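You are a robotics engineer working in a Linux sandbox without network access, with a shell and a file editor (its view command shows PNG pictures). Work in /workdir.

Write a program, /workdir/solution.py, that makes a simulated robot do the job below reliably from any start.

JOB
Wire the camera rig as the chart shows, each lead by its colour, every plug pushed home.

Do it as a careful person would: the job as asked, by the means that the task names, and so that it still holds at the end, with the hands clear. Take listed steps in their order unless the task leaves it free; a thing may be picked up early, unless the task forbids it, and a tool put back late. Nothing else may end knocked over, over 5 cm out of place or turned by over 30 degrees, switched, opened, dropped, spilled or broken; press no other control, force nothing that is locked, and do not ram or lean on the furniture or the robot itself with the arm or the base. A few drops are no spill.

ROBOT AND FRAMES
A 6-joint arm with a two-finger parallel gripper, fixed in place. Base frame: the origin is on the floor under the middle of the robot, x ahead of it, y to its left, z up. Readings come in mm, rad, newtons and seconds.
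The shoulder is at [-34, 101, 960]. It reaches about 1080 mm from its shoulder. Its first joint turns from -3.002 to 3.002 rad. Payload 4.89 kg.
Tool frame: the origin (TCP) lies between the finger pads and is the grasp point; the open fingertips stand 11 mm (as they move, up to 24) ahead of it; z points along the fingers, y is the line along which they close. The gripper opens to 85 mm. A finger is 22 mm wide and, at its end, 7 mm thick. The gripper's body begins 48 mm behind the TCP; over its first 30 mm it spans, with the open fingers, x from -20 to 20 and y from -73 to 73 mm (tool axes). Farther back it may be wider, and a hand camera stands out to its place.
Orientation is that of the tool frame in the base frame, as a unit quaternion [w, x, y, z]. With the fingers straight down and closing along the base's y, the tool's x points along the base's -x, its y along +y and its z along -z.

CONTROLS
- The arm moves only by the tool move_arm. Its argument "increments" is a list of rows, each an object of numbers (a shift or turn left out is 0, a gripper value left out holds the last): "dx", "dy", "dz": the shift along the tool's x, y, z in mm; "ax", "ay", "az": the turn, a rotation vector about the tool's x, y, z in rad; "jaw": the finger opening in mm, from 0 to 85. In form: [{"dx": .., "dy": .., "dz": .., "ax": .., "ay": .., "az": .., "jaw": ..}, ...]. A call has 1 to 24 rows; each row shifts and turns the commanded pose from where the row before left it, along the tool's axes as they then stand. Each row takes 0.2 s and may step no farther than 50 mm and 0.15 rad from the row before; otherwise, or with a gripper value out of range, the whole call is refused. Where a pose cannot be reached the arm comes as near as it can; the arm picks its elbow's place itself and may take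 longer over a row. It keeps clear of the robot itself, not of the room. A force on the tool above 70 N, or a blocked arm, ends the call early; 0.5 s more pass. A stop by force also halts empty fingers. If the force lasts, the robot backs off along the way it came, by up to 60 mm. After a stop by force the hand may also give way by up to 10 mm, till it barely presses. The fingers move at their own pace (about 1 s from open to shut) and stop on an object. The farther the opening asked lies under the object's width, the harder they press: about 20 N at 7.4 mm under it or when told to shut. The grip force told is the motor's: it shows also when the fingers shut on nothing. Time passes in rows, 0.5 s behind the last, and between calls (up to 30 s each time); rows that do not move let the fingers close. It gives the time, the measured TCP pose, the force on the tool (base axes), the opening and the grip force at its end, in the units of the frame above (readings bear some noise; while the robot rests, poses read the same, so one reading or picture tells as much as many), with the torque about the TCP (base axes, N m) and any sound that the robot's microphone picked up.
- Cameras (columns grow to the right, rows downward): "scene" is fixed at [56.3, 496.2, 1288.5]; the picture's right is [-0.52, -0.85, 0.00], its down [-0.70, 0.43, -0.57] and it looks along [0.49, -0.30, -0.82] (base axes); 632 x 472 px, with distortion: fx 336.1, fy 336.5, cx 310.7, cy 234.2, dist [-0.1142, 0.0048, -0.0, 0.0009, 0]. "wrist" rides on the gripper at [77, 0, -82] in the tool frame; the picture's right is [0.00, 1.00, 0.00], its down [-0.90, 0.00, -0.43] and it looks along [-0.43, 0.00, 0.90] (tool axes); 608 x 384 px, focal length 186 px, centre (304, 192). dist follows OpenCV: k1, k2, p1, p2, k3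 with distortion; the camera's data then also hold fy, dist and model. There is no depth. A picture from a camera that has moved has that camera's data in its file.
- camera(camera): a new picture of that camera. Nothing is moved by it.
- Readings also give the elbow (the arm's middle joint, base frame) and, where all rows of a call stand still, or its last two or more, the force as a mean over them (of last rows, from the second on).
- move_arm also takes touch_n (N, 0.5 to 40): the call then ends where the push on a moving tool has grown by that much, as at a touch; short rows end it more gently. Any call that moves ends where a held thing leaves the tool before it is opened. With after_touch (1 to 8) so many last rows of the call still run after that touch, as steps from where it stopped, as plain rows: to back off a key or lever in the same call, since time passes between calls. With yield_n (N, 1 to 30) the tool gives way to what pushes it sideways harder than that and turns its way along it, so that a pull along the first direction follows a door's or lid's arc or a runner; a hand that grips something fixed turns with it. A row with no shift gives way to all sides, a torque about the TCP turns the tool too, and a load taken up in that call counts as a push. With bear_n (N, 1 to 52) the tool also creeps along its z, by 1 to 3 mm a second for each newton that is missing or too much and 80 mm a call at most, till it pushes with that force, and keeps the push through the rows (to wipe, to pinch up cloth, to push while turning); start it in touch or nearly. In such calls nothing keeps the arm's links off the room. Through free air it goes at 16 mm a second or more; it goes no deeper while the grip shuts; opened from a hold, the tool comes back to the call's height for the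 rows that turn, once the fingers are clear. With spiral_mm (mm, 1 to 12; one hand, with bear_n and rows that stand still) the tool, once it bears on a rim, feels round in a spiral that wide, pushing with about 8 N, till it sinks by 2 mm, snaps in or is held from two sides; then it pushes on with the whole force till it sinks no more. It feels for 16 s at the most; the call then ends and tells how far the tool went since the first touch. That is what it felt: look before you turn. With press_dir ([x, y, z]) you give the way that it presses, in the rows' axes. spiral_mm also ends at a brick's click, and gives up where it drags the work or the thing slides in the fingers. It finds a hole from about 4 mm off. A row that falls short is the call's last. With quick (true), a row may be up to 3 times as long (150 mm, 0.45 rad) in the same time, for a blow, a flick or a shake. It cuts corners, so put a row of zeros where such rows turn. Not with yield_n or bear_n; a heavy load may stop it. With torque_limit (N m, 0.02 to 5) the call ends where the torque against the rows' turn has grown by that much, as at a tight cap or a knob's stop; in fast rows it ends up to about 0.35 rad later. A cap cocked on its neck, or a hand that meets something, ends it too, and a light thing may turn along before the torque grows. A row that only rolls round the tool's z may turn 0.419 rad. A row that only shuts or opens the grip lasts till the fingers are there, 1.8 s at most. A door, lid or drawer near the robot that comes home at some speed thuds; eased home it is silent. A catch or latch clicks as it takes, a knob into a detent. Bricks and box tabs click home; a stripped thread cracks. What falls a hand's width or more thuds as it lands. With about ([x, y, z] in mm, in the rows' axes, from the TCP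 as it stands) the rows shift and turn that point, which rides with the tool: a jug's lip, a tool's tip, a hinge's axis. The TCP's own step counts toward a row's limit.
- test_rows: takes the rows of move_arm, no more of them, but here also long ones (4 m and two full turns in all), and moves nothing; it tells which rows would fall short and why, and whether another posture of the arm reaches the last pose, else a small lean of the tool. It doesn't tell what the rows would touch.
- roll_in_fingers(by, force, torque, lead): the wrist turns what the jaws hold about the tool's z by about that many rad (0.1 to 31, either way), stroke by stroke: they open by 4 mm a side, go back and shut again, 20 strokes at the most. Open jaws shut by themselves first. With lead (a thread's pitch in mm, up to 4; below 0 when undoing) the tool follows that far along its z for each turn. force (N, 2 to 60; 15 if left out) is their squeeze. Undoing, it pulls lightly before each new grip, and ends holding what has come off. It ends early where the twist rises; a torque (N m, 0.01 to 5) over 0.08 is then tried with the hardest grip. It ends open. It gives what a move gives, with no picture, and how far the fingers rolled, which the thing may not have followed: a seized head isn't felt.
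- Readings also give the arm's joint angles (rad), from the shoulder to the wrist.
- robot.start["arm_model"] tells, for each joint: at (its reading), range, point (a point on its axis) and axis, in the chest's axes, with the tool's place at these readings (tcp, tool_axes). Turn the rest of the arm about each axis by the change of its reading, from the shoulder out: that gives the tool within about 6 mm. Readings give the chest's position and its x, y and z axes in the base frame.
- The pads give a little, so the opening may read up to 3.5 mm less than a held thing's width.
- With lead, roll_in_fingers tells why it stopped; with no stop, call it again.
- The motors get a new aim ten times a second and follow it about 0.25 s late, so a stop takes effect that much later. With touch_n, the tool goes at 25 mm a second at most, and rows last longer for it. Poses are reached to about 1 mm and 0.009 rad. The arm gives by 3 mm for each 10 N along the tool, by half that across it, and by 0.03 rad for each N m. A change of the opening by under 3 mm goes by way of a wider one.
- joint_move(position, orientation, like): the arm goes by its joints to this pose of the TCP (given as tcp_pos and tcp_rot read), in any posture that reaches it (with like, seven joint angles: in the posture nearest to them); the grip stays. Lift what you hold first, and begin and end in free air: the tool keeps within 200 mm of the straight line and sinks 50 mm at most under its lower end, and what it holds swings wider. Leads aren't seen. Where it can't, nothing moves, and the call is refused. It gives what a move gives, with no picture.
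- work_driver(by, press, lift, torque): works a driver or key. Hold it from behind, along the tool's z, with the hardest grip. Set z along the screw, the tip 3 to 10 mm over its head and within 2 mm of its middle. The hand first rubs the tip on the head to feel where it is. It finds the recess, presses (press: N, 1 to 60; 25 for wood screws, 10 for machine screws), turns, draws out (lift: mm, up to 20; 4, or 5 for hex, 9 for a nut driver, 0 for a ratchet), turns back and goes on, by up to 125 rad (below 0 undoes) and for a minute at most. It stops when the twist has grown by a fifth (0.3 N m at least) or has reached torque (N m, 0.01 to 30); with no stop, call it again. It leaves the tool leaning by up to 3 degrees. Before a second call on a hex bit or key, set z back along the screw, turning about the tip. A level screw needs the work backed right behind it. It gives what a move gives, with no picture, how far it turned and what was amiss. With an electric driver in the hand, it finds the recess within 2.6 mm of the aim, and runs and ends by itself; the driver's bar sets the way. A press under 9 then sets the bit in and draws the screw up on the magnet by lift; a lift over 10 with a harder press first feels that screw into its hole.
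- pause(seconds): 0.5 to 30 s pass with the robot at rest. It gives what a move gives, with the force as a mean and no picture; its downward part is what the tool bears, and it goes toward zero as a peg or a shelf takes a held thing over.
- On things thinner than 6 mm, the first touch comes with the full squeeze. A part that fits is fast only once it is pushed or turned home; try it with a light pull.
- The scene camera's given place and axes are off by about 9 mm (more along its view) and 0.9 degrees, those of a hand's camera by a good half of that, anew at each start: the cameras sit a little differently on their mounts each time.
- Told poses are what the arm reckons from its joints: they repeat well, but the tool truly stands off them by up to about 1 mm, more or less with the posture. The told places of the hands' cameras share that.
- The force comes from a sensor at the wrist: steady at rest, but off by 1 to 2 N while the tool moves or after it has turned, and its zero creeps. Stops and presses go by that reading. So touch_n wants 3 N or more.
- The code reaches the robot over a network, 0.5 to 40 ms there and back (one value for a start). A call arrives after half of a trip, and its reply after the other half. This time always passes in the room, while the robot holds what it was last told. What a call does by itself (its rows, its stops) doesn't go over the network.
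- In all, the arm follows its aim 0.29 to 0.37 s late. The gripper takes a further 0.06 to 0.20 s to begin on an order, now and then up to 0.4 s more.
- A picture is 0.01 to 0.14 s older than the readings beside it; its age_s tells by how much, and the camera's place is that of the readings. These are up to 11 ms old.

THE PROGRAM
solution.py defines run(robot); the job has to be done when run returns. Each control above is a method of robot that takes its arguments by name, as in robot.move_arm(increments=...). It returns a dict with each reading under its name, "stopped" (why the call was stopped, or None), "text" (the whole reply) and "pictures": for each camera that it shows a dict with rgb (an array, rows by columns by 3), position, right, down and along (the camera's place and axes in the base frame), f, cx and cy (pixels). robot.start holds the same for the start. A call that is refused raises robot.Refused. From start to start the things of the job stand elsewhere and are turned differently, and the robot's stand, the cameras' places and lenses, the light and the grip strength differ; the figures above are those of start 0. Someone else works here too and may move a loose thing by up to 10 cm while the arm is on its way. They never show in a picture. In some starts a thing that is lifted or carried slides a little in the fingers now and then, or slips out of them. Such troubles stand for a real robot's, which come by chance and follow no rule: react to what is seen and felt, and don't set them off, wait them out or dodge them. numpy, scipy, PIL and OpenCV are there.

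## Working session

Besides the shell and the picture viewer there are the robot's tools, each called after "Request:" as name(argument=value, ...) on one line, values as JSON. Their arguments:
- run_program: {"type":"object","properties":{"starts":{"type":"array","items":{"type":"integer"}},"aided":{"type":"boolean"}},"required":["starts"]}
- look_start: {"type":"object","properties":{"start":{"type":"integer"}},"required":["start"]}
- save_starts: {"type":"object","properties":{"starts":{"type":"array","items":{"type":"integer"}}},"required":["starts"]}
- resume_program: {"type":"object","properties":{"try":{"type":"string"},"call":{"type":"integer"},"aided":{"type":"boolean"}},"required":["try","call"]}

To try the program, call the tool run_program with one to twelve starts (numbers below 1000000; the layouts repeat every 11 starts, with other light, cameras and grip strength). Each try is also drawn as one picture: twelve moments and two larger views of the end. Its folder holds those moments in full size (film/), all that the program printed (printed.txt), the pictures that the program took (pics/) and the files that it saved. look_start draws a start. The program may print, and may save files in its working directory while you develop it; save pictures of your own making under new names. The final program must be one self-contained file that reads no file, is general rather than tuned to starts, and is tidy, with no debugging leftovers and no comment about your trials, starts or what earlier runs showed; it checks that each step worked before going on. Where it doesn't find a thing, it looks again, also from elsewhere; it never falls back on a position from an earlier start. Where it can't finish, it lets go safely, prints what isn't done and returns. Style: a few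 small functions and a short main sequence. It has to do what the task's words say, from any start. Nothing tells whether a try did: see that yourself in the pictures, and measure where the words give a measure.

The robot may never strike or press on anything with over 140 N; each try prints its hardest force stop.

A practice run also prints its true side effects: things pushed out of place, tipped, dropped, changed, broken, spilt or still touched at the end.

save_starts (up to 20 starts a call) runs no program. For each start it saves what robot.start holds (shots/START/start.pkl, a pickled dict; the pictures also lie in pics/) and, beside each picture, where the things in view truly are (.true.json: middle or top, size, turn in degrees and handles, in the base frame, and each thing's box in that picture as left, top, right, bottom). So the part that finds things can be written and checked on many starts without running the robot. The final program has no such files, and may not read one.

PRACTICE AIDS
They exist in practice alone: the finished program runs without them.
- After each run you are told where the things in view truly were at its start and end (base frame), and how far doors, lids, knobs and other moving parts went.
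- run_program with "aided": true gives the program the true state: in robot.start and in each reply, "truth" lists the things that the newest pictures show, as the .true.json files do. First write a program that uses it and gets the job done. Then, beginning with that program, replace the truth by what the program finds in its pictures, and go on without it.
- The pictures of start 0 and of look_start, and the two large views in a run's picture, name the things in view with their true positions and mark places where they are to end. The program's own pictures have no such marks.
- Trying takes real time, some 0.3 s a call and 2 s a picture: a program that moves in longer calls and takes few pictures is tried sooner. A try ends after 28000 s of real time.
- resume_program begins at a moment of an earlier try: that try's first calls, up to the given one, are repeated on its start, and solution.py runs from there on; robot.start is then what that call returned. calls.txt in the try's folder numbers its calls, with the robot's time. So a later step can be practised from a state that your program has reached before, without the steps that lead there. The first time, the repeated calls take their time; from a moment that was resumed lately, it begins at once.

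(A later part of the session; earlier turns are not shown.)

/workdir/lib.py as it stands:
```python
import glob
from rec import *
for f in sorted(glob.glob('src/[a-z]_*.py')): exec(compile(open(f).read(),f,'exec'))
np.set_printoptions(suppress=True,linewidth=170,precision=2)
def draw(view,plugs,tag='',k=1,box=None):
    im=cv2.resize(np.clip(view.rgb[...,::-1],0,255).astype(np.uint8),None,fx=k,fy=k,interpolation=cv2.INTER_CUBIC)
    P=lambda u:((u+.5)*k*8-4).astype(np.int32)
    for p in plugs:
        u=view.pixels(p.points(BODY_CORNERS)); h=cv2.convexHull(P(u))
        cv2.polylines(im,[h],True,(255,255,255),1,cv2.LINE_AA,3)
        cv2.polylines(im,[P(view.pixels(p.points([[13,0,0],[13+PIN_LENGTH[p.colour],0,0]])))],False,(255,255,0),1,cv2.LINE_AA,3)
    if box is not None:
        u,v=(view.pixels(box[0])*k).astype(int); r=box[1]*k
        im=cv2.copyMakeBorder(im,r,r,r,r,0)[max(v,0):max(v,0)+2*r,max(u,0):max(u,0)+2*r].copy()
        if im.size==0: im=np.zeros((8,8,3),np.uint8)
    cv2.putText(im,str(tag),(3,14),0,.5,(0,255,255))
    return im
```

```bash
cd /workdir; cat src/f_plan.py
```

```text
# ---------------------------------------------------------------- reach and clearance

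def arm_links(pose):
    """The wrist's and the forearm's joints at a pose, or None where the arm can't take it."""
    axes = tool_axes(pose)
    wrist = pose[:3] - 242.1 * axes[:, 2]
    x, y, z = wrist - SHOULDER
    if np.hypot(x, y) < 290:
        return None
    pan = np.arctan2(y, x) - np.arcsin(134 / np.hypot(x, y))
    tip, swing, spin = Rotation.from_matrix(turn(z=pose[3] - pan) @ turn(y=pose[4])).as_euler("YXZ")
    link = 100 * (np.cos(tip) * flat(pan) - np.sin(tip) * UP)
    out, up = (wrist - link - SHOULDER) @ flat(pan), z - link[2]
    if not 260 < np.hypot(out, up) < 800 or abs(spin) > 2.96 or abs(pose[3] - pan - spin) > 2 or abs(swing) > 1.25:
        return None
    bend = np.arccos((out ** 2 + up ** 2 - 425 ** 2 - 392 ** 2) / (2 * 425 * 392))
    lift = np.arctan2(out, up) - np.arctan2(392 * np.sin(bend), 425 + 392 * np.cos(bend))
    if not -1.0 < lift + bend - tip < 4.6:
        return None
    elbow = SHOULDER + 425 * (np.sin(lift) * flat(pan) + np.cos(lift) * UP)
    forearm = wrist - link - 127 * flat(pan + np.pi / 2)
    return np.array([wrist - link, forearm, 0.75 * forearm + 0.25 * elbow, (forearm + elbow) / 2])


def hand_balls(opening):
    """Balls (x, y, z, radius) in the tool frame that fill the hand; the first twelve are the fingers."""
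    half = opening / 2
    fingers = [[x, side * (half + 3.5), z, 4] for x in (-7.5, 7.5) for side in (-1, 1) for z in (20, 5, -10)]
    links = [[0, side * y, z, r] for side in (-1, 1)
             for y, z, r in ((half + 14, -26, 16), (half / 2 + 34, -48, 17), (46, -72, 22))]
    body = [[0, 0, -64, 24], [0, 0, -100, 40], [0, 0, -140, 42], [0, 0, -190, 46], [0, 0, -242, 64]]
    fittings = [[86, 0, -92, 28], [55, 0, -112, 22], [-41, 0, -93, 18]]
    return np.array(fingers + links + body + fittings, float)


def clearance(scene, pose, opening, cables=0.0):
    """The least gap between the robot and the fixed things; below zero where the pose won't do.

    Plugs in their sockets count as fixed, with `cables` mm of their cables.
    """
    links, balls = arm_links(pose), hand_balls(opening)
    places, radii = balls[:, :3] @ tool_axes(pose).T + pose[:3], balls[:, 3]
    if links is not None:
        places, radii = np.vstack([places, links]), np.concatenate([radii, [64, 60, 48, 48]])
    posts = [[SOCKETS[k] - [8, 8, 0], SOCKETS[k] + [8, 8, 38 + cables]] for k in scene.plugged]
    gaps = np.minimum(scene.rig_distance(places, np.array([*RIG_BOXES, *posts])),
                      np.minimum(scene.chart_distance(places), scene.front + TABLE_DEPTH - places[:, 0]) - 10)
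    gaps[12:] = np.minimum(gaps[12:], places[12:, 2] - scene.table)
    return min((gaps - radii).min(), -1 if links is None else np.inf)


def with_yaws(pose):
    """The same pose with each winding of the wrist."""
    return [np.array([*pose[:3], wrap(pose[3]) + k * 2 * np.pi, pose[4]]) for k in (0, -1, 1)]


def best_winding(scene, pose, opening, cables=0.0):
    """The pose, wound so that the wrist can take it, and its clearance."""
    return max(((p, clearance(scene, p, opening, cables)) for p in with_yaws(pose)), key=lambda pair: pair[1])


def raised(pose, by):
    return np.asarray(pose, float) + [0, 0, by, 0, 0]


def least_gap(scene, way, opening):
    return min(clearance(scene, pose, opening, 35) for pose in between(way, 35))


def route(scene, start, goal, opening, height):
    """Poses that lead up from the start, across at least that high over the table, and down to the goal."""
    ways = []
    for extra in (0, 50, 110):
        z = max(start[2], goal[2], scene.table + height) + extra
        first, last = raised(start, z - start[2]), raised(goal, z - goal[2])
        upright = [np.array([*first[:4], 0]), np.array([*last[:4], 0])]
        nearer = [p - [70, 0, 0, 0, 0] for p in upright]
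        front = [np.array([min(p[0], scene.origin[0] + 40), *p[1:]]) for p in upright]
        home = np.array([scene.origin[0], (first[1] + last[1]) / 2, z, (first[3] + last[3]) / 2, 0])
        ways += [[first, *via, last] for via in ([], upright[:1], upright[1:], upright, nearer, [home], front)]
    enough = min(10, *(clearance(scene, pose, opening, 35) for pose in ways[0])) - 0.5
    gaps = []
    for way in ways:
        gaps.append(least_gap(scene, way, opening))
        if gaps[-1] > max(enough, 0):
            break
    return [*ways[np.argmax(gaps)], goal]


def travel(arm, scene, goal, opening, height):
    """Take the empty hand to a pose, over the rig's cables where it has to cross them."""
    goal = best_winding(scene, np.array(goal, float), opening)[0]
    if scene.rig_distance(np.linspace(arm.place, goal[:3], 20) * [1, 1, 0] + scene.table * UP).min() < 40:
        height = max(height, 185)
    arm.move(*route(scene, arm.pose, goal, opening, height), jaw=opening, rest=1)


def carry(arm, scene, lift, *poses, **options):
    """Lift what is held, and go through the poses: straight, or else round what is in the way."""
    way = [raised(arm.pose, lift)]
    for pose in poses:
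        way += [pose] if least_gap(scene, [way[-1], pose], AJAR) > 0 else route(scene, way[-1], pose, AJAR, 0)
    arm.move(*way, **options)


class Hold:
    """How a plug sits in the fingers."""

    def __init__(self, plug, place, axes, view=None):
        self.colour, self.seen, self.view = plug.colour, plug, view
        self.place, pin = axes.T @ (plug.place - place) * [1, 0, 1], axes.T @ plug.axes[:, 0] * [1, 0, 1]
        self.reversed = pin[0] < 0
        self.lean = np.arctan2(pin[2], abs(pin[0])) * (-1 if self.reversed else 1)
        self.tip = self.place + (13 + PIN_LENGTH[plug.colour]) * pin / np.linalg.norm(pin)
        self.on_edge = self.home = None

    def lying(self, place, heading):
        """The tool pose at which the plug lies level there."""
        pose = np.array([0, 0, 0, heading + (0 if self.reversed else np.pi), self.lean])
        pose[:3] = place - tool_axes(pose) @ self.place
        return pose

    def upright(self, tip, yaw):
        """The tool pose at which the plug points down with its tip there."""
        pose = np.array([0, 0, 0, yaw, self.lean - np.pi / 2])
        pose[:3] = tip - tool_axes(pose) @ self.tip
        return pose


def grip_pose(plug, lean, reverse=False, under=4.5):
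    """The tool pose with the finger ends behind the body's front and that far under its middle."""
    angle = lean + plug.dip
    ahead = 9 - FINGER_REACH * np.sin(angle) - FINGER_HALF * np.cos(angle) if lean else -1.0
    place = plug.place + ahead * flat(plug.heading)
    place[2] += FINGER_REACH * np.cos(lean) + FINGER_HALF * np.sin(lean) - under
    return np.array([*place, plug.heading + (0 if reverse else np.pi), lean])


def entry_yaw(scene, hold, socket, on_edge, wish=0.0):
    """The best yaw of the hand for pushing the held plug into a socket, and the clearance there."""
    turns = np.arange(-5, 6) * np.pi / 8
    if hold.colour in BLADED:
        turns = [-np.pi / 2, np.pi / 2] if on_edge else [0.0]
    home = scene.sockets[socket] - (PIN_LENGTH[hold.colour] - 4) * UP

    def gaps(yaw):
        return [clearance(scene, hold.upright(home, yaw), AJAR, cables) for cables in (0, 35)]

    def merit(yaw):
        hard, soft = gaps(yaw)
        return 5 * min(hard, 5) + min(soft, 5) - 4 * abs(yaw - wish)

    yaw = max(scene.yaw + np.array(turns), key=merit)
    return yaw, gaps(yaw)[0]


def tilt_for(scene, plug):
    """A lean of the hand at which it can grip the plug and also push it into its next socket, or None."""
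    socket = min(scene.empty_sockets(plug.colour))
    for lean in (1.05, 0.92, 0.8):
        pose, gap = best_winding(scene, grip_pose(plug, lean), AJAR, 25)
        if gap > 6 and clearance(scene, raised(pose, 70), AJAR) > 0:
            hold = Hold(plug, pose[:3], tool_axes(pose))
            if all(entry_yaw(scene, hold, socket, on_edge)[1] > 1 for on_edge in {True, plug.colour not in BLADED}):
                return lean
    return None


def table_spots(scene):
    xs, ys = np.arange(40.0, 350, 12), np.arange(-500.0, 501, 12)
    return np.array([[scene.front + x, scene.middle + y, scene.table + 7] for x in xs for y in ys])


def resting_places(scene, leads, plug):
    """The plug as it could be laid on free parts of the table, the best first; headings count on from its own."""
    space, spots = leads.space(plug.colour, plug.place, 70), table_spots(scene)
    spots = spots[space(spots) > 10]
    choices = []
    for change in np.arange(-9, 10) * 0.3:
        way = flat(plug.heading + change)
        merit = np.min([space(spots + 12 * way) + 4, space(spots - 5 * way), space(spots - 25 * way) + 4,
                        np.full(len(spots), 30)], 0)
        merit -= 0.05 * np.linalg.norm(spots - plug.place, axis=1) + 4 * abs(change)
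        for socket in scene.filled_sockets(plug.colour):
            tail = spots - 45 * way - scene.sockets[socket]
            length = np.linalg.norm(tail[:, :2], axis=1)
            merit -= np.clip(length - 255, 0, None) + 20 * np.clip(-0.2 - tail @ way / length, 0, None)
        choices += [(merit[k], spots[k], change) for k in np.argsort(-merit)[:150]]
    choices.sort(key=lambda choice: -choice[0])
    return (Plug(plug.colour, [*place, plug.heading + change, 0, 0]) for _, place, change in choices)


def plan_shift(scene, leads, plug):
    """How to take a plug from above and where to lay it: reversed or not, the plug laid, the yaw and the lean."""
    for reverse in (False, True):
        pose, gap = best_winding(scene, grip_pose(plug, 0, reverse), AJAR, 20)
        for laid in resting_places(scene, leads, plug) if gap > 1 else ():
            change = laid.state[3] - plug.heading
            above = np.array([*laid.place + 20 * UP, pose[3] + change, 0])
            if (abs(change) > 0.8 or not reverse) and clearance(scene, above, AJAR, 35) > 8:
                lean = tilt_for(scene, laid)
                leaning = (np.array([*grip_pose(laid, tilt)[:3], above[3], tilt]) for tilt in np.linspace(0, lean or 0, 5))
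                if lean and (reverse or all(clearance(scene, tilted, AJAR, 25) > 6 for tilted in leaning)):
                    return reverse, laid, above[3], lean
    return None


def landing_place(scene, leads, colour):
    """Where a lead's second plug can lie while the first goes into the hub: a merit and the place."""
    def over(value, limit):
        return np.clip(value - limit, 0, None)

    spots = table_spots(scene)
    local, away = scene.local(spots), spots - scene.sockets[min(scene.wiring[colour])]
    merit = np.minimum(leads.space(colour)(spots), 50)
    merit -= over(np.abs(np.linalg.norm(away[:, :2], axis=1) - 290), 25) + over(255, np.abs(local[:, 1]))
    merit -= over(120, scene.chart_distance(spots + 70 * UP)) + over(np.hypot(spots[:, 0], spots[:, 1]), 900)
    merit -= 0.1 * np.abs(local[:, 0] - 60) + 2 * over(45, scene.edge_distance(spots))
    for earlier in scene.landings[colour]:
        merit -= 0.4 * over(100, np.linalg.norm(spots - earlier, axis=1))
    loose = [leads.points[other] for other in HUES if other != colour and scene.empty_sockets(other)]
    loose = scene.local(np.vstack([*loose, SHOULDER]))
    loose = loose[np.abs(loose[:, 0] - 70) < 110, 1]
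    for side in (-1, 1):
        loop_end = side * SOCKETS[list(scene.wiring[colour]), 1].mean() + 150
        merit[side * local[:, 1] > 0] -= 20 * (np.sum((side * loose > 0) & (side * loose < loop_end)) > 30)
    return merit.max(), spots[merit.argmax()]


def aloft(scene, place, height, yaw, lean):
    """A pose that high over the table and within reach, for a cable to hang down over a place."""
    outward = np.arctan2(place[1], place[0])
    for nearer in range(0, 200, 20):
        for part in (0, 0.3, 0.6, 1):
            turned = yaw + part * (outward - yaw)
            pose = np.array([*place + (scene.table + height - place[2]) * UP, turned, lean])
            pose[:3] -= nearer * flat(outward) + 52 * flat(turned) * bool(lean)
            if arm_links(pose) is not None:
                return pose
    return pose


def cable_places(scene, leads, colour):
    """Places where a lead's cable could be taken from above, with its heading there, the best first."""
    view = leads.views[len(leads.views) // 2]
    seen = {}
    for other in HUES:
        points, boxes = scene.surface(view, np.argwhere(colour_maps(scene, view)[other] > 0.6)[:, ::-1].astype(float), 3)
        on_rig = (boxes >= 0) & ((other != "blue") | (boxes < 3)) & scene.before_chart(view, points)
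        seen[other] = np.vstack([leads.points[other], points[on_rig]])
    own, others = seen.pop(colour), np.vstack(list(seen.values()))
    plugs = np.vstack([SHOULDER, *(thick_places(scene, view, colour) for view in leads.views)])
    choices = []
    for place in own[::max(1, len(own) // 250)]:
        near = own[np.linalg.norm(own - place, axis=1) < 13]
        spread, axes = np.linalg.eigh(np.cov(near[:, :2].T, ddof=0))
        if spread[0] < 5 and spread[1] > 30:
            place, heading = near.mean(0), np.arctan2(axes[1, 1], axes[0, 1])
            mine, theirs = (np.abs((points - place) @ turn(z=heading)) for points in (own, others))
            taken = np.sum((mine[:, 0] < 15) & (np.abs(mine[:, 1] - 14) < 8)) + np.sum((theirs[:, :2] < [15, 22]).all(1))
            from_plug = np.linalg.norm(plugs - place, axis=1).min()
            choices.append((taken + 0.05 * min(abs(from_plug - 55), 120) + 0.1 * (place[2] - scene.table), place, heading))
    return [(place, heading) for _, place, heading in sorted(choices, key=lambda choice: choice[0])]


def free_stretch(scene, leads, colour):
    """The two ends of the freest stretch of the table, 170 mm long."""
    spots = table_spots(scene)
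    space = leads.space(colour)
    spots = spots[(space(spots) > 25) & (spots[:, 0] < 820)]
    lines = np.array([np.linspace(spots + 170 * flat(angle), spots, 4) for angle in np.arange(-3, 4) * np.pi / 6])
    lines = lines.transpose(0, 2, 1, 3).reshape(-1, 4, 3)
    return lines[np.argmax(np.minimum(space(lines), 70) @ [1, 0.3, 0.3, 1] + space(lines).min(1))][[0, -1]]
```

```bash
cd /workdir; cat src/c_rig.py src/d_scene.py src/dev.py mk.sh lg.py rec.py
```

```text
# ---------------------------------------------------------------- finding the rig

def sharpen_corners(grey, corners):
    """Move the four sides of a bright quadrangle onto its edges."""
    along, out = np.linspace(0.2, 0.8, 7), np.arange(-2.5, 2.6, 0.25)
    lines = []
    for a, b in zip(corners, np.roll(corners, -1, 0)):
        normal = np.array([b[1] - a[1], a[0] - b[0]]) / (np.linalg.norm(b - a) + 1e-9)
        normal *= np.sign(normal @ (a - corners.mean(0)))
        profile = sample(grey, a + along[:, None, None] * (b - a) + out[:, None] * normal)
        fall = np.clip(-np.diff(profile, axis=1), 0, None) ** 2
        slope, offset = np.polyfit(along, fall @ (out[1:] - 0.125) / (fall.sum(1) + 1e-6), 1)
        lines.append(np.cross([*(a + offset * normal), 1], [*(b + (offset + slope) * normal), 1]))
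    meets = np.cross(np.roll(lines, 1, 0), lines)
    return meets[:, :2] / (meets[:, 2:] + 1e-12)


def white_squares(view):
    """The sockets' white squares: their corners in the picture and in the room."""
    grey = view.rgb.min(2)
    smooth, window = cv2.GaussianBlur(grey, (0, 0), 0.8), np.ones((15, 15), np.uint8)
    high, low = cv2.dilate(smooth, window), cv2.erode(smooth, window)
    bright = ((grey > (high + low) / 2) & (high > 1.6 * low + 10)).astype(np.uint8)
    found = []
    for outline in cv2.findContours(bright, cv2.RETR_LIST, cv2.CHAIN_APPROX_NONE)[0]:
        area, hull = -cv2.contourArea(outline, True), cv2.convexHull(outline)
        if not 60 < area < 4000 or len(hull) < 4:
            continue
        corners = cv2.approxPolyN(hull.astype(np.float32), 4).reshape(-1, 2)
        if len(corners) != 4 or area < 0.85 * cv2.contourArea(corners):
            continue
        corners = sharpen_corners(grey, sharpen_corners(grey, corners.astype(float)))
        if not np.all(view.rays(corners)[:, 2] < -0.2):
            continue
        unit = view.on_level(corners, view.place[2] - 1) - view.place
        sides = np.linalg.norm(unit - np.roll(unit, 1, 0), axis=1)
        diagonals = np.linalg.norm(unit[:2] - unit[2:], axis=1) / np.sqrt(2)
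        if np.ptp([*sides, *diagonals]) < 0.13 * sides.mean():
            found.append((corners, view.place + unit * SQUARE / sides.mean()))
    return found


def guess_rig(view):
    """A first place (x, y, z, yaw) of the rig from one picture, or None."""
    squares = white_squares(view)
    best, most = None, 6
    for pixels, room in squares:
        for z in room[0, 2] + np.array([-12, -6, 0, 6, 12]):
            hub, top = (np.array([view.on_level(p, level).mean(0) for p, _ in squares])
                        for level in (z, z + SOCKETS[6, 2]))
            start = view.on_level(pixels, z).mean(0)
            for end in hub:
                gaps = np.linalg.norm(end - start) / 50
                yaw = wrap(np.arctan2(*(end - start)[1::-1]) + np.pi / 2)
                if gaps < 2.5 or abs(gaps - round(gaps)) > 0.1 or abs(yaw) > 0.8:
                    continue
                for first in range(6 - round(gaps)):
                    places = (SOCKETS - SOCKETS[first]) @ turn(z=yaw).T + start
                    misses = [np.linalg.norm((hub if k < 6 else top) - place, axis=1).min()
                              for k, place in enumerate(places)]
                    score = np.clip(1.2 - np.array(misses) / 15, 0, 1).sum()
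                    if score > most:
                        best, most = np.array([*places[:6].mean(0), yaw]), score
    return best


def matched_corners(view, rig, reach):
    """Pairs of a square's corners on the rig and in the picture."""
    axes, pairs = turn(z=rig[3]), []
    for pixels, _ in white_squares(view):
        for socket in SOCKETS:
            local = (view.on_level(pixels, rig[2] + socket[2]) - rig[:3]) @ axes
            spread = local - local.mean(0)
            if np.linalg.norm(local.mean(0) - socket) < reach and np.abs(np.abs(spread[:, :2]) - 12).max() < 2.5:
                pairs += zip(socket + np.sign(spread) * [SQUARE / 2, SQUARE / 2, 0], pixels)
    return tuple(map(np.array, zip(*pairs))) if pairs else (np.zeros((0, 3)), np.zeros((0, 2)))


def fit_rig_and_mount(views, rig, mount):
    """Adjust the rig's place and the camera's seat on the hand to all the squares seen."""
    def misses(x):
        out = [x[4:7] / 30, x[7:] / 0.05]
        for view, (local, pixels) in zip(views, matches):
            view.remount(x[4:])
            out.append((view.pixels(local @ turn(z=x[3]).T + x[:3]) - pixels).ravel())
        return np.concatenate(out)

    x = np.concatenate([rig, mount])
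    for reach in (22, 6):
        matches = [matched_corners(view, x[:4], reach) for view in views]
        x = least_squares(misses, x, loss="soft_l1", f_scale=0.4, x_scale=[1, 1, 1, 0.005] + [1] * 3 + [0.005] * 3).x
        left = misses(x)
    good = sum(len(local) >= 12 for local, _ in matches) >= 4 and np.median(np.abs(left)) < 0.5
    print("cal", x.round(4), [len(m[0]) // 4 for m in matches], left.std())  # DEV
    return (x[:4], x[4:]) if good else None


def find_rig(arm):
    """Find the rig, then measure it and the camera's seat from several sides."""
    for x, y, z in ((620, 120, 1010), (680, 60, 980), (560, 200, 980), (600, -120, 1030), (600, 360, 1030)):
        arm.move([x, y, z, 0, 0], jaw=WIDE, rest=1)
        views = [arm.look()]
        rig = guess_rig(views[0])
        if rig is None:
            continue
        for offset in ([40, 0, 115, 1.2, 0], [40, 0, 115, -1.2, 0], [40, 0, 100, 0, -0.5],
                       [70, 0, 115, 0, 0.35], [60, 0, 115, 0, 0]):
            arm.move(np.add([*rig, 0], offset), rest=2)
            views.append(arm.look())
        fitted = fit_rig_and_mount(views, rig, arm.mount)
        if fitted:
            rig, arm.mount = fitted
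            return rig, views
    return None, None


# ---------------------------------------------------------------- the table, the rig and the chart

class Scene:
    """Where the fixed things stand, and the colour cast of the light."""

    def __init__(self, rig, views):
        self.place_rig(rig)
        self.table = rig[2] - HUB_HEIGHT
        whites = self.room((SOCKETS[:, None] + [[7, 7, 0], [-7, 7, 0], [7, -7, 0], [-7, -7, 0]]).reshape(-1, 3))
        white = np.nanmedian([[sample(v.rgb[..., c], v.pixels(whites), np.nan) for v in views]
                              for c in range(3)], axis=(1, 2))
        self.gain = (160 / white).astype(np.float32)
        self.front, self.middle = self.table_edges(views)
        self.wiring, self.plugged = None, {}
        self.landings = {colour: [] for colour in HUES}

    def place_rig(self, rig):
        self.origin, self.yaw, self.axes = rig[:3], rig[3], turn(z=rig[3])
        self.sockets = self.room(SOCKETS)

    def room(self, local):
        return np.asarray(local) @ self.axes.T + self.origin

    def local(self, points):
        return (np.asarray(points) - self.origin) @ self.axes

    def filled_sockets(self, colour):
        return [k for k in self.wiring[colour] if k in self.plugged]

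    def empty_sockets(self, colour):
        return [k for k in self.wiring[colour] if k not in self.plugged]

    def table_edges(self, views):
        """The x of the table's front edge and the y of its middle."""
        def steps(xs, ys, axis):
            grid = np.stack(np.broadcast_arrays(xs[:, None], ys[None], self.table), -1)
            total = 0
            for view in views:
                top = np.log(sample(view.rgb[..., 2], view.pixels(grid), np.nan) + 20)
                top = np.moveaxis(top, axis, 0)
                total = total + np.percentile(np.nan_to_num(top[6:] - top[:-6]), (35, 65), axis=1)
            return np.maximum(total[0], -total[1])

        xs = self.origin[0] + np.arange(-230.0, -70.0)
        front = xs[3 + np.argmax(steps(xs, self.origin[1] + np.arange(-400.0, 400.0, 8), 0))]
        ys = self.origin[1] + np.arange(-90.0, 90.0)
        xs = front + np.arange(20.0, 260.0, 6)
        both = steps(xs, ys + TABLE_HALF, 1) + steps(xs, ys - TABLE_HALF, 1)
        return front, ys[3 + np.argmax(both)]

    def chart_point(self, left, up):
        """A point on the chart's face, from the middle of its foot."""
        return np.stack(np.broadcast_arrays(self.front + CHART_FOOT + up * np.sin(CHART_LEAN), self.middle + left,
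                                            self.table + up * np.cos(CHART_LEAN)), -1)

    def edge_distance(self, points):
        return np.minimum(TABLE_DEPTH / 2 - np.abs(points[..., 0] - self.front - TABLE_DEPTH / 2),
                          TABLE_HALF - np.abs(points[..., 1] - self.middle))

    def rig_distance(self, points, boxes=None):
        boxes = RIG_BOXES if boxes is None else boxes
        local = self.local(points)[..., None, :]
        outside = np.maximum(boxes[:, 0] - local, local - boxes[:, 1])
        return (np.linalg.norm(np.maximum(outside, 0), axis=-1) + np.minimum(outside.max(-1), 0)).min(-1)

    def chart_distance(self, points):
        d = points - self.chart_point(0, 0)
        face = np.maximum(d[..., 2] * np.sin(CHART_LEAN) - d[..., 0] * np.cos(CHART_LEAN), -d[..., 0])
        outside = np.stack([face, np.abs(d[..., 1]) - CHART_HALF, d[..., 2] - CHART_TOP], -1)
        return np.linalg.norm(np.maximum(outside, 0), axis=-1) + np.minimum(outside.max(-1), 0)

    def before_chart(self, view, points, margin=0.0):
        """Which of the points the chart doesn't hide."""
        sight = points + np.linspace(0.02, 1, 20)[:, None, None] * (view.place - points)
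        return self.chart_distance(sight).min(0) > margin

    def surface(self, view, pixels, above=0.0):
        """Where the rays meet the table or the rig, raised by `above`, and which box they meet (-1: none)."""
        rays = view.rays(pixels)
        rays[..., 2] = np.minimum(rays[..., 2], -1e-3)
        depth = (self.table + above - view.place[2]) / rays[..., 2]
        which = np.full(depth.shape, -1)
        start, local = self.local(view.place - above * UP), rays @ self.axes + 1e-9
        for k, box in enumerate(RIG_BOXES):
            low, high = (box[0] - start) / local, (box[1] - start) / local
            enter, leave = np.minimum(low, high).max(-1), np.maximum(low, high).min(-1)
            nearer = (enter < leave) & (enter > 0) & (enter < depth)
            depth, which = np.where(nearer, enter, depth), np.where(nearer, k, which)
        return view.place + rays * depth[..., None], which


def hue_maps(rgb):
    """Hue in degrees, colourfulness and saturation of a white-balanced picture."""
    hue, saturation, _ = cv2.split(cv2.cvtColor(cv2.GaussianBlur(rgb, (0, 0), 0.7), cv2.COLOR_RGB2HSV))
    return hue, np.ptp(rgb, axis=2), saturation


def hue_match(hue, colour):
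    low, high = HUES[colour]
    return (hue - low) % 360 < high - low


def read_chart(scene, view):
    """For each colour, the numbers of its device socket and its hub socket; None if unclear."""
    grid = scene.chart_point(np.arange(200.0, -200.0, -1)[None], np.arange(60.0, 260.0)[:, None])
    pixels = view.pixels(grid).astype(np.float32)
    hue, chroma, saturation = hue_maps(cv2.remap(view.rgb * scene.gain, pixels, None, cv2.INTER_LINEAR))
    lines = {}
    for colour in HUES:
        mask = (hue_match(hue, colour) & (saturation > 0.24) & (chroma > 20)).astype(np.uint8)
        depth = cv2.GaussianBlur(mask * chroma, (0, 0), 3)
        peaks = np.argwhere((depth == cv2.dilate(depth, np.ones((21, 21)))) & (depth > 0.45 * depth.max()))
        pairs = [(a, b) for a in peaks for b in peaks if b[0] - a[0] > 90]
        if not pairs:
            return None
        lines[colour] = max(pairs, key=lambda pair: min(depth[tuple(end)] for end in pair))
    ends = np.array(list(lines.values()))
    if np.ptp(ends[..., 0], axis=0).max() > 20 or np.diff(np.sort(ends[..., 1], 0), axis=0).min() < 25:
        return None
    ranks = ends[..., 1].argsort(0).argsort(0)
    return {colour: (int(6 + device), int(hub)) for colour, (hub, device) in zip(lines, ranks)}



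_run = run
def run(robot):
    import pickle, sys, io, builtins, traceback
    def slim(r): return dict(r, pictures={c: {k: v for k, v in p.items() if k != "rgb"} for c, p in r.get("pictures", {}).items()})
    class Rec:
        def __init__(s):
            s.start = robot.start; s.Refused = robot.Refused; s.log = [("start", {}, slim(robot.start))]
        def __getattr__(s, name):
            def call(**kw):
                r = getattr(robot, name)(**kw)
                s.log.append((name, kw, slim(r)))
                if r.get("stopped") and "it sank" not in r["stopped"]: print("   [%d] STOP %s" % (len(s.log) - 1, r["stopped"][:110]))
                if r.get("heard") and r.get("heard") != "snap": print("   [%d] HEARD %s" % (len(s.log) - 1, r["heard"]))
                if "short" in r.get("text", ""): print("   [%d] SHORT %s" % (len(s.log) - 1, [l[:150] for l in r["text"].split("\n") if "short" in l]))
                return r
            return call
    global REC, print
    REC = Rec()
    out = open("log.txt", "w")
    print = lambda *a: (builtins.print(*a, file=out, flush=True), builtins.print(*a) if str(a[0])[:3] in ("Not", "All") else None)
    try:
        _run(REC)
    except Exception:
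        print(traceback.format_exc()); raise
    finally:
        pickle.dump(REC.log, open("rec.pkl", "wb"))
cat src/[a-z]_*.py src/dev.py > solution.py; python3 -m pyflakes solution.py 2>/dev/null | grep -v "REC\|traceback\|'time'\|redefinition"; python3 -c "import ast;ast.parse(open('solution.py').read())"; date
# one line per step
import re,sys
for d in sys.argv[1:]:
    a=None
    if ':' in d: d,a=d.split(':',1)
    t=open(f'runs/{d}/log.txt').read(); print('==',d)
    out=[]
    for st in re.split(r'\n(?=\[\d+\])',t)[1:]:
        L=st.split('\n'); o=re.match(r'\[(\d+)\]',L[0]).group(1)+' n%d'%len(eval(L[0][L[0].index('s [')+2:]))
        for l in L[1:]:
            l=l.strip()
            if m:=re.match(r'seen (\w+) \[(.*?)\] m\S+ (\S+)',l): o+=' %s(%s)%s'%(m[1][:2],','.join('%.0f'%float(x) for x in m[2].split()),'' if float(m[3])>.9 else 'f'+m[3])
            elif m:=re.match(r'crowd (\S+) (\S+)',l): o+=('' if m[1]==m[2]=='0.00' else f' c{m[1]}/{m[2]}')
            elif m:=re.match(r'lean (\S+)',l): o+=' L'+m[1] if m[1][0] in '01' else ''
            elif m:=re.match(r'again \[(.*?)\] (\S+)',l):
                v=[float(x) for x in m[1].split()]
                if max(map(abs,v))>2 or float(m[2])<.8: o+=' a(%.0f,%.0f)%s'%(v[0],v[1],'' if float(m[2])>.8 else 'f'+m[2])
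            elif m:=re.match(r'in (\d+) yaw (\S+) (\S+) depth (\S+) sank (\S+)',l): o+=f' in{m[1]}y{float(m[2]):.1f}'+('OK' if m[3]=='snap' else f'FAIL d{m[4]} s{m[5]}')
            elif l.startswith('square'): o+=' sq?' if 'False' in l else ''
            elif 'STOP' in l and 'as much as was asked' in l: o+=' T'
            elif 'SHORT' in l: o+=' SHORT'
            elif m:=re.match(r'shift \((\w+), \[(\S+), (\S+)\], (\S+), (\S+)\)',l): o+=' >%s%.0f,%.0f,%s,L%s'%('R' if m[1]=='True' else '',float(m[2]),float(m[3]),m[4],m[5])
            elif re.match(r'([a-z]-?\d+ ?)*$',l) or l.startswith(('land','blade')): pass
            else: o+=' |'+re.sub(r'\s+',' ',l)[:70]
        out.append(o)
    print('\n'.join(eval('out[%s]'%a) if a else out))
import pickle,numpy as np,cv2,sys
from mont import mont
import glob
class Lazy(dict):
    def __missing__(s,k):
        if k!='rgb': raise KeyError(k)
        return cv2.imread(s['file'])[...,::-1]
def load(d):
    log=pickle.load(open(f'runs/{d}/rec.pkl','rb'))
    for cam in ('wrist','scene'):
        P=[r['pictures'] for n,k,r in log if n=='camera' and cam in r['pictures']]
        F=sorted(glob.glob(f'runs/{d}/pics/*_{cam}.png'),key=lambda f:int(f.split('/')[-1].split('_')[0]))
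        for p,f in zip(P[::-1],F[::-1]): p[cam]=Lazy(p[cam],file=f)
    return log
def pics(log,cam='wrist'): return [(i,r['pictures'][cam]) for i,(n,k,r) in enumerate(log) if n=='camera' and cam in r['pictures']]
def bgr(p,tag=''):
    im=np.ascontiguousarray(p['rgb'][...,::-1]).copy(); cv2.putText(im,str(tag),(3,14),0,.55,(0,255,255)); return im
if __name__=='__main__':
    log=load(sys.argv[1]); a,b=int(sys.argv[2]),int(sys.argv[3]); 
    ims=[bgr(p,i) for i,(n,k,r) in enumerate(log) if a<=i<=b and n=='camera' for p in r['pictures'].values()]
    mont(ims,'v/a.png',int(sys.argv[4]) if len(sys.argv)>4 else 3,float(sys.argv[5]) if len(sys.argv)>5 else 1)
```

```bash
cd /workdir; cat src/e_plugs.py; cat replay.py sv.py
```

```text
# ---------------------------------------------------------------- seeing plugs

BODY_CORNERS = np.array([[x * (13 - a), y * (7 - b), z * (7 - c)] for x in (-1, 1) for y in (-1, 1)
                         for z in (-1, 1) for a, b, c in 0.9 * (1 - np.eye(3))])


class Plug:
    """A plug as seen: the middle of its body, its heading, how far the pin dips, its roll."""

    def __init__(self, colour, state, misfit=0.0):
        self.colour, self.state, self.misfit = colour, np.array(state, float), misfit
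        self.place, self.heading = self.state[:3], wrap(self.state[3])
        self.dip, self.roll = self.state[4], wrap(4 * self.state[5]) / 4
        self.axes = turn(z=self.heading) @ turn(y=self.dip) @ turn(x=self.roll)

    def points(self, local):
        return np.asarray(local, float) @ self.axes.T + self.place

    def __repr__(self):  # DEV
        return "%s %s m%.3f" % (self.colour, np.r_[self.place, np.degrees([self.heading, self.dip, self.roll])].round(1), self.misfit)  # DEV


def colour_maps(scene, view):
    """For each colour, how much of each pixel it covers (0 to 1)."""
    if not hasattr(view, "covers"):
        rgb = view.rgb * scene.gain
        hue, chroma, saturation = hue_maps(rgb)
        grid = np.stack(np.meshgrid(*(np.arange(0.0, n, 2) for n in hue.shape[::-1])), -1)
        housing = np.isin(scene.surface(view, grid)[1], (3, 4)).astype(np.uint8)
        housing = cv2.dilate(cv2.resize(housing, hue.shape[::-1]), np.ones((5, 5))) > 0
        soft_hue, _, soft_saturation = hue_maps(cv2.GaussianBlur(rgb, (0, 0), 1.0))
        view.covers, view.dark = {}, cv2.GaussianBlur(rgb.max(2), (0, 0), 0.7) < 42
        for colour in HUES:
            match = hue_match(hue, colour) & (chroma > 6)
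            if colour == "blue":
                match &= ~housing | (soft_hue + 30 * soft_saturation > 232.5)
            amount = cv2.GaussianBlur(np.where(match, chroma, 0), (0, 0), 0.5)
            strong = amount * (saturation > (0.45 if colour in ("red", "orange", "yellow") else 0.24))
            level = cv2.dilate(strong, cv2.getStructuringElement(cv2.MORPH_ELLIPSE, (5, 5)))
            view.covers[colour] = np.clip(amount / np.maximum(level, 16), 0, 1) * (level > 13)
    return view.covers


def hull_depth(corners, pixels):
    """How far, in pixels, each pixel lies inside the convex hull of the corners."""
    hull = corners[cv2.convexHull(corners.astype(np.float32), returnPoints=False)[:, 0]]
    sides = np.roll(hull, -1, 0) - hull
    inward = np.column_stack([-sides[:, 1], sides[:, 0]]) / (np.linalg.norm(sides, axis=1, keepdims=True) + 1e-9)
    return (pixels @ inward.T - (hull * inward).sum(1)).min(1)


def rod_depth(view, ends, radii, pixels):
    """The same for a round, tapering rod."""
    a, b = view.pixels(ends)
    part = np.clip((pixels - a) @ (b - a) / ((b - a) @ (b - a) + 1e-9), 0, 1)
    radius = (radii[0] + part * (radii[1] - radii[0])) * view.f / ((ends[0] - view.place) @ view.axes[:, 2])
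    return radius - np.linalg.norm(pixels - a - part[:, None] * (b - a), axis=1)


class Patch:
    """The pixels round a plug in one picture."""

    def __init__(self, scene, view, colour, place, radius=32):
        covers = colour_maps(scene, view)
        self.view, self.scale = view, view.f / max((place - view.place) @ view.axes[:, 2], 40)
        u, v = view.pixels(place)
        reach = radius * self.scale * np.hypot(1, np.linalg.norm([u, v] - view.middle) / view.f)
        rows, columns = np.indices(view.dark.shape)
        hidden = view.dark | (sum(covers[c] for c in HUES if c != colour) > 0.4)
        use = (np.hypot(columns - u, rows - v) < reach) & (~hidden | (covers[colour] > 0.5))
        self.pixels = np.column_stack([columns[use], rows[use]]).astype(float)
        self.cover = np.clip(covers[colour][use] * 1.25 - 0.125, 0, 1)

    def misses(self, plug, blur):
        """The plug's outline, softened by `blur` mm, against the colour seen."""
        view, soft = self.view, max(0.35, blur * self.scale)
        depth = np.maximum(hull_depth(view.pixels(plug.points(BODY_CORNERS)), self.pixels),
                           rod_depth(view, plug.points([[-13, 0, 0], [-22, 0, 0]]), (3.8, 2.7), self.pixels))
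        misses = 0.5 + 0.5 * np.tanh(depth / soft / 2) - self.cover
        pin = rod_depth(view, plug.points([[15, 0, 0], [22, 0, 0]]), (PIN_SPAN[plug.colour],) * 2, self.pixels)
        in_front = (view.place - plug.points([13, 0, 0])) @ plug.axes[:, 0] > 0
        return misses * (1 - in_front * np.clip(pin + 0.5, 0, 1) * (misses > 0)) / self.scale


def fit_plug(patches, guess, slack, blurs=(1.5, 0.2)):
    """Fit a plug to the patches; `slack` is how far it may be off: ahead, aside, up, heading, dip, roll."""
    free = np.flatnonzero(slack)
    slack = np.asarray(slack, float)[free]

    def plug_at(x):
        change = np.zeros(6)
        change[free] = x * slack
        change[:3] = turn(z=guess.heading) @ change[:3]
        return Plug(guess.colour, guess.state + change)

    def misses(x, blur):
        return np.concatenate([patch.misses(plug_at(x), blur) for patch in patches] + [x])

    x = np.zeros(len(free))
    for blur in blurs:
        x = least_squares(lambda y: misses(y - 1, blur), x + 1, diff_step=0.004, max_nfev=14, ftol=1e-3).x - 1
    plug = plug_at(x)
    plug.misfit = np.sum(misses(x, blurs[-1]) ** 2) / len(patches) / 400
    return plug


def filled(scene, view, plug):
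    """The share of a plug's body that shows its colour."""
    inner = np.array([[x, y, 0] for x in (-9, -4.5, 0, 4.5, 9) for y in (-4, 0, 4)])
    return np.mean(sample(colour_maps(scene, view)[plug.colour], view.pixels(plug.points(inner))) > 0.5)


def standing(scene, colour, socket):
    return Plug(colour, [*scene.sockets[socket] + 13 * UP, scene.yaw, np.pi / 2, 0])


def thick_places(scene, view, colour):
    """Where a colour shows on the table in a patch as thick as a plug, the thickest first."""
    mask = (colour_maps(scene, view)[colour] > 0.5).astype(np.uint8)
    thickness = cv2.GaussianBlur(cv2.distanceTransform(mask, cv2.DIST_L2, 5), (0, 0), 1.0)
    peaks = np.argwhere((thickness == cv2.dilate(thickness, np.ones((5, 5)))) & (thickness > 1.4))
    peaks = peaks[np.argsort(-thickness[tuple(peaks.T)])]
    pixels = peaks[:, ::-1].astype(float)
    places, boxes = scene.surface(view, pixels, 7.0)
    radii = thickness[tuple(peaks.T)] * ((places - view.place) @ view.axes[:, 2]) / view.f
    good = (radii > 4.2) & (radii < 18) & (boxes < 1) & (scene.edge_distance(places) > -5)
    for socket in scene.filled_sockets(colour):
        good &= rod_depth(view, scene.sockets[socket] + [0 * UP, 35 * UP], (10, 10), pixels) < 0
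    return places[good & scene.before_chart(view, places)]


def spot_plugs(scene, views, colour):
    """The loose plugs of a colour in pictures from above, taken as lying flat."""
    sights = [(view, place) for view in views for place in thick_places(scene, view, colour)]
    plugs = []
    for view, place in sorted(sights, key=lambda s: (s[1] - s[0].place) @ s[0].axes[:, 2] // 40
                              + np.linalg.norm(s[1] - s[0].place) // 40):
        if any(np.linalg.norm(place - plug.place) < 13 for plug in plugs):
            continue
        patches = [Patch(scene, view, colour, place)]
        turned = [Plug(colour, [*place, heading, 0, 0]) for heading in np.arange(12) * np.pi / 6]
        turned.sort(key=lambda plug: np.sum(patches[0].misses(plug, 1.0) ** 2))
        fits = [fit_plug(patches, plug, [6, 6, 0, 0.5, 0, 0]) for plug in turned[:3]]
        plug = min(fits, key=lambda plug: plug.misfit)
        if filled(scene, view, plug) > 0.6 and all(np.linalg.norm(plug.place - p.place) > 11 for p in plugs):
            plugs.append(plug)
    return plugs


def lead_masks(scene, view):
    """For each colour, the pixels of the table that differ from its plain top by that hue."""
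    grid = np.stack(np.meshgrid(*(np.arange(0.0, n, 2) for n in view.rgb.shape[1::-1])), -1)
    points, boxes = scene.surface(view, grid, 3.0)
    table = (boxes < 0) & (scene.edge_distance(points) > 10) & (np.abs(points - view.place)[..., 1] < 290)
    table[table] = scene.before_chart(view, points[table], 16)
    table = (cv2.resize(table.astype(np.uint8), view.rgb.shape[1::-1]) > 0) & (view.rgb.max(2) > 35)
    rgb = view.rgb / np.median(view.rgb[table], 0) * 160 if table.any() else view.rgb
    hue, chroma, _ = hue_maps(cv2.GaussianBlur(rgb, (0, 0), 0.6))
    strong = table & (chroma > np.maximum(13, 0.5 * cv2.dilate(chroma, np.ones((5, 5)))))
    masks = {}
    for colour in HUES:
        _, labels, stats, _ = cv2.connectedComponentsWithStats((strong & hue_match(hue, colour)).astype(np.uint8))
        masks[colour] = ((labels > 0) & (stats[labels, cv2.CC_STAT_AREA] > 14)).astype(np.uint8)
    return masks


def cuts(view, masks):
    """For each colour, how many times the other leads cut across it in a picture."""
    def tone(mask, blur):
        weight = cv2.GaussianBlur(mask.astype(np.float32), (0, 0), blur)[..., None]
        return cv2.GaussianBlur(rgb * mask[..., None], (0, 0), blur) / (weight + 1e-6)

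    rgb = cv2.GaussianBlur(view.rgb, (0, 0), 0.5)
    rgb -= 0.5 * rgb.mean(2, keepdims=True)
    near = [cv2.dilate(mask, np.ones((7, 7))) > 0 for mask in masks.values()]
    gaps = [np.where(zone, np.linalg.norm(rgb - tone(mask, 5), axis=2), 1e3) for zone, mask in zip(near, masks.values())]
    nearest = np.argmin([1.25 * np.linalg.norm(rgb - tone(sum(near) == 0, 8), axis=2), *gaps], 0)
    counts = {}
    for k, colour in enumerate(masks, 1):
        _, pieces, stats, _ = cv2.connectedComponentsWithStats(np.uint8(nearest == k))
        own = (pieces > 0) & (stats[pieces, cv2.CC_STAT_AREA] > 12)
        bridges = cv2.dilate(np.uint8(nearest > 0), np.ones((3, 3))) & cv2.dilate(np.uint8(own), np.ones((13, 13)))
        counts[colour] = len(set(pieces[own])) - len(set(cv2.connectedComponents(bridges)[1][own]))
    return counts


class Leads:
    """The leads as seen from above: points on each, its loose plugs, and how often other leads lie across it."""

    def __init__(self, scene, views):
        self.scene, self.views = scene, views
        self.points, self.plugs, self.covered = {}, {}, {}
        masks = [lead_masks(scene, view) for view in views]
        counts = [cuts(view, mask) for view, mask in zip(views, masks)]
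        for colour in HUES:
            self.points[colour] = np.vstack([view.on_level(np.argwhere(mask[colour])[:, ::-1], scene.table + 3)
                                             for view, mask in zip(views, masks)])
            self.plugs[colour] = spot_plugs(scene, views, colour) if scene.empty_sockets(colour) else []
            fullest = np.argsort([mask[colour].sum() for mask in masks])[-2:]
            self.covered[colour] = min(counts[k][colour] for k in fullest)

    def space(self, colour, around=0.0, reach=np.inf):
        """A function that tells the free space at places, once the lead within `reach` of `around` is gone."""
        def staying(points, other):
            points = np.reshape(points, (-1, 3))
            return points[(other != colour) | (np.linalg.norm(points - around, axis=1) > reach), :2]

        outline = [[x, y, 0] for x in (-12, 0, 12) for y in (-7, 7)] + [[25, 0, 0]]
        cables = cKDTree(np.vstack([SHOULDER[:2], *(staying(self.points[c], c) for c in HUES)]))
        plugs = cKDTree(np.vstack([SHOULDER[:2], *(staying([p.points(outline) for p in self.plugs[c]], c) for c in HUES)]))
        scene = self.scene
        return lambda places: np.min([cables.query(places[..., :2])[0], 0.7 * plugs.query(places[..., :2])[0] - 5,
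                                      scene.edge_distance(places) - 10, scene.rig_distance(places) - 15,
                                      scene.chart_distance(places) - 15], 0)


def crowding(scene, views, plug, along, heights):
    """How much of the room for the fingers beside a plug is taken, at those heights from its middle."""
    spots = np.array([[x, side * y, z] for x in np.arange(*along, 1.5) for side in (-1, 1)
                      for y in np.arange(11.5, 20, 1.5) for z in heights])
    spots = plug.place + spots @ turn(z=plug.heading).T
    taken = [np.min([sample(colour_maps(scene, view)[colour], view.pixels(spots)) for view in views], 0)
             for colour in HUES]
    return np.mean(np.max(taken, 0) > 0.6)


def blade_on_edge(hold, views):
    """Whether the held plug's blade stands across the line of the jaws, by where its edges show."""
    def edges(view, y):
        spots = [[x, side * (y + out), 0] for x in (16, 17.5, 19, 20.5) for side in (-1, 1) for out in (-1.1, 1.1)]
        shades = np.log(sample(view.rgb.mean(2), hold.view.pixels(hold.seen.points(spots))) + 12).reshape(4, 2, 2)
        return np.abs(np.diff(shades, axis=2).mean(0)).min()

    print("   blade", *("%.2f/%.2f" % (edges(view, 2.3), edges(view, 6.1)) for view in views))  # DEV
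    return sum(edges(view, 2.3) - edges(view, 6.1) for view in views) > 0
# rebuilds scene + views from a recorded run
from lib import *
import re
def views_of(log,idx,mount): return [View(log[i][2]['pictures']['wrist'],mount) for i in idx]
def setup(d):
    log=load(d); P=[i for i,p in pics(log)]
    t=open(f'runs/{d}/log.txt').read()
    steps=[int(m) for m in re.findall(r'^\[(\d+)\]',t,re.M)]
    import io,contextlib
    v=views_of(log,P[:6],np.zeros(6))
    with contextlib.redirect_stdout(io.StringIO()):
        rig,mount=fit_rig_and_mount(v,guess_rig(v[0]),np.zeros(6))
    v=views_of(log,P[:11],mount); scene=Scene(rig,v)
    scene.wiring={'blue':(6,0),'yellow':(7,2),'purple':(8,3),'red':(9,5),'green':(10,1),'orange':(11,4)}
    return log,P,steps,mount,scene
def ortho(scene,views,res=1.0,z=3):
    xs=scene.front+np.arange(470,-10,-res); ys=scene.middle+np.arange(560,-560,-res)
    g=np.stack(np.broadcast_arrays(xs[:,None],ys[None],scene.table+z),-1)
    out=np.zeros(g.shape,np.float32); best=np.full(g.shape[:2],1e9)
    for v in views:
        px=v.pixels(g).astype(np.float32); im=cv2.remap(v.rgb*scene.gain,px,None,cv2.INTER_CUBIC)
        ok=(px[...,0]>0)&(px[...,0]<607)&(px[...,1]>0)&(px[...,1]<383)&(cv2.remap(cv2.erode(v.rgb.max(2),np.ones((5,5))),px,None,1)>0)
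        c=np.abs(g[...,1]-v.place[1])+.01*np.abs(px[...,1]-120)+(px[...,1]>235)*150
        u=ok&(c<best); out[u]=im[u]; best[u]=c[u]
    return np.clip(out[...,::-1]*1.25,0,255).astype(np.uint8)
if __name__=='__main__':
    ims=[]
    for a in sys.argv[1:]:
        d,sel=a.split(':',1); log,P,steps,mount,scene=setup(d)
        for s in eval('steps[%s]'%sel) if ':' in sel else [steps[int(k)] for k in sel.split(',')]:
            v=views_of(log,[i for i in P if i<s][-5:],mount); im=ortho(scene,v,1.4); cv2.putText(im,d+' '+str(s),(3,14),0,.55,(0,255,255)); ims.append(im)
    mont(ims,'v/a.png',2,1)
# montage of the middle survey view at each step, plus optional extra calls
from rec import *
import re
d=sys.argv[1]; log=load(d)
steps=[int(m) for m in re.findall(r'^\[(\d+)\]',open(f'runs/{d}/log.txt').read(),re.M)]+[len(log)]
sel=eval('steps[%s]'%sys.argv[2]) if len(sys.argv)>2 else steps
ims=[]
for s in sel:
    P=[i for i,p in pics(log) if i<s]
    im=bgr(log[P[-3]][2]['pictures']['wrist'],''); im=im[20:220,60:548]
    im=(255*(im/255.)**.75).astype(np.uint8); cv2.putText(im,str(s),(3,14),0,.55,(0,255,255)); ims.append(im)
mont(ims,'v/a.png',int(sys.argv[3]) if len(sys.argv)>3 else 3,float(sys.argv[4]) if len(sys.argv)>4 else 1.1)
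```

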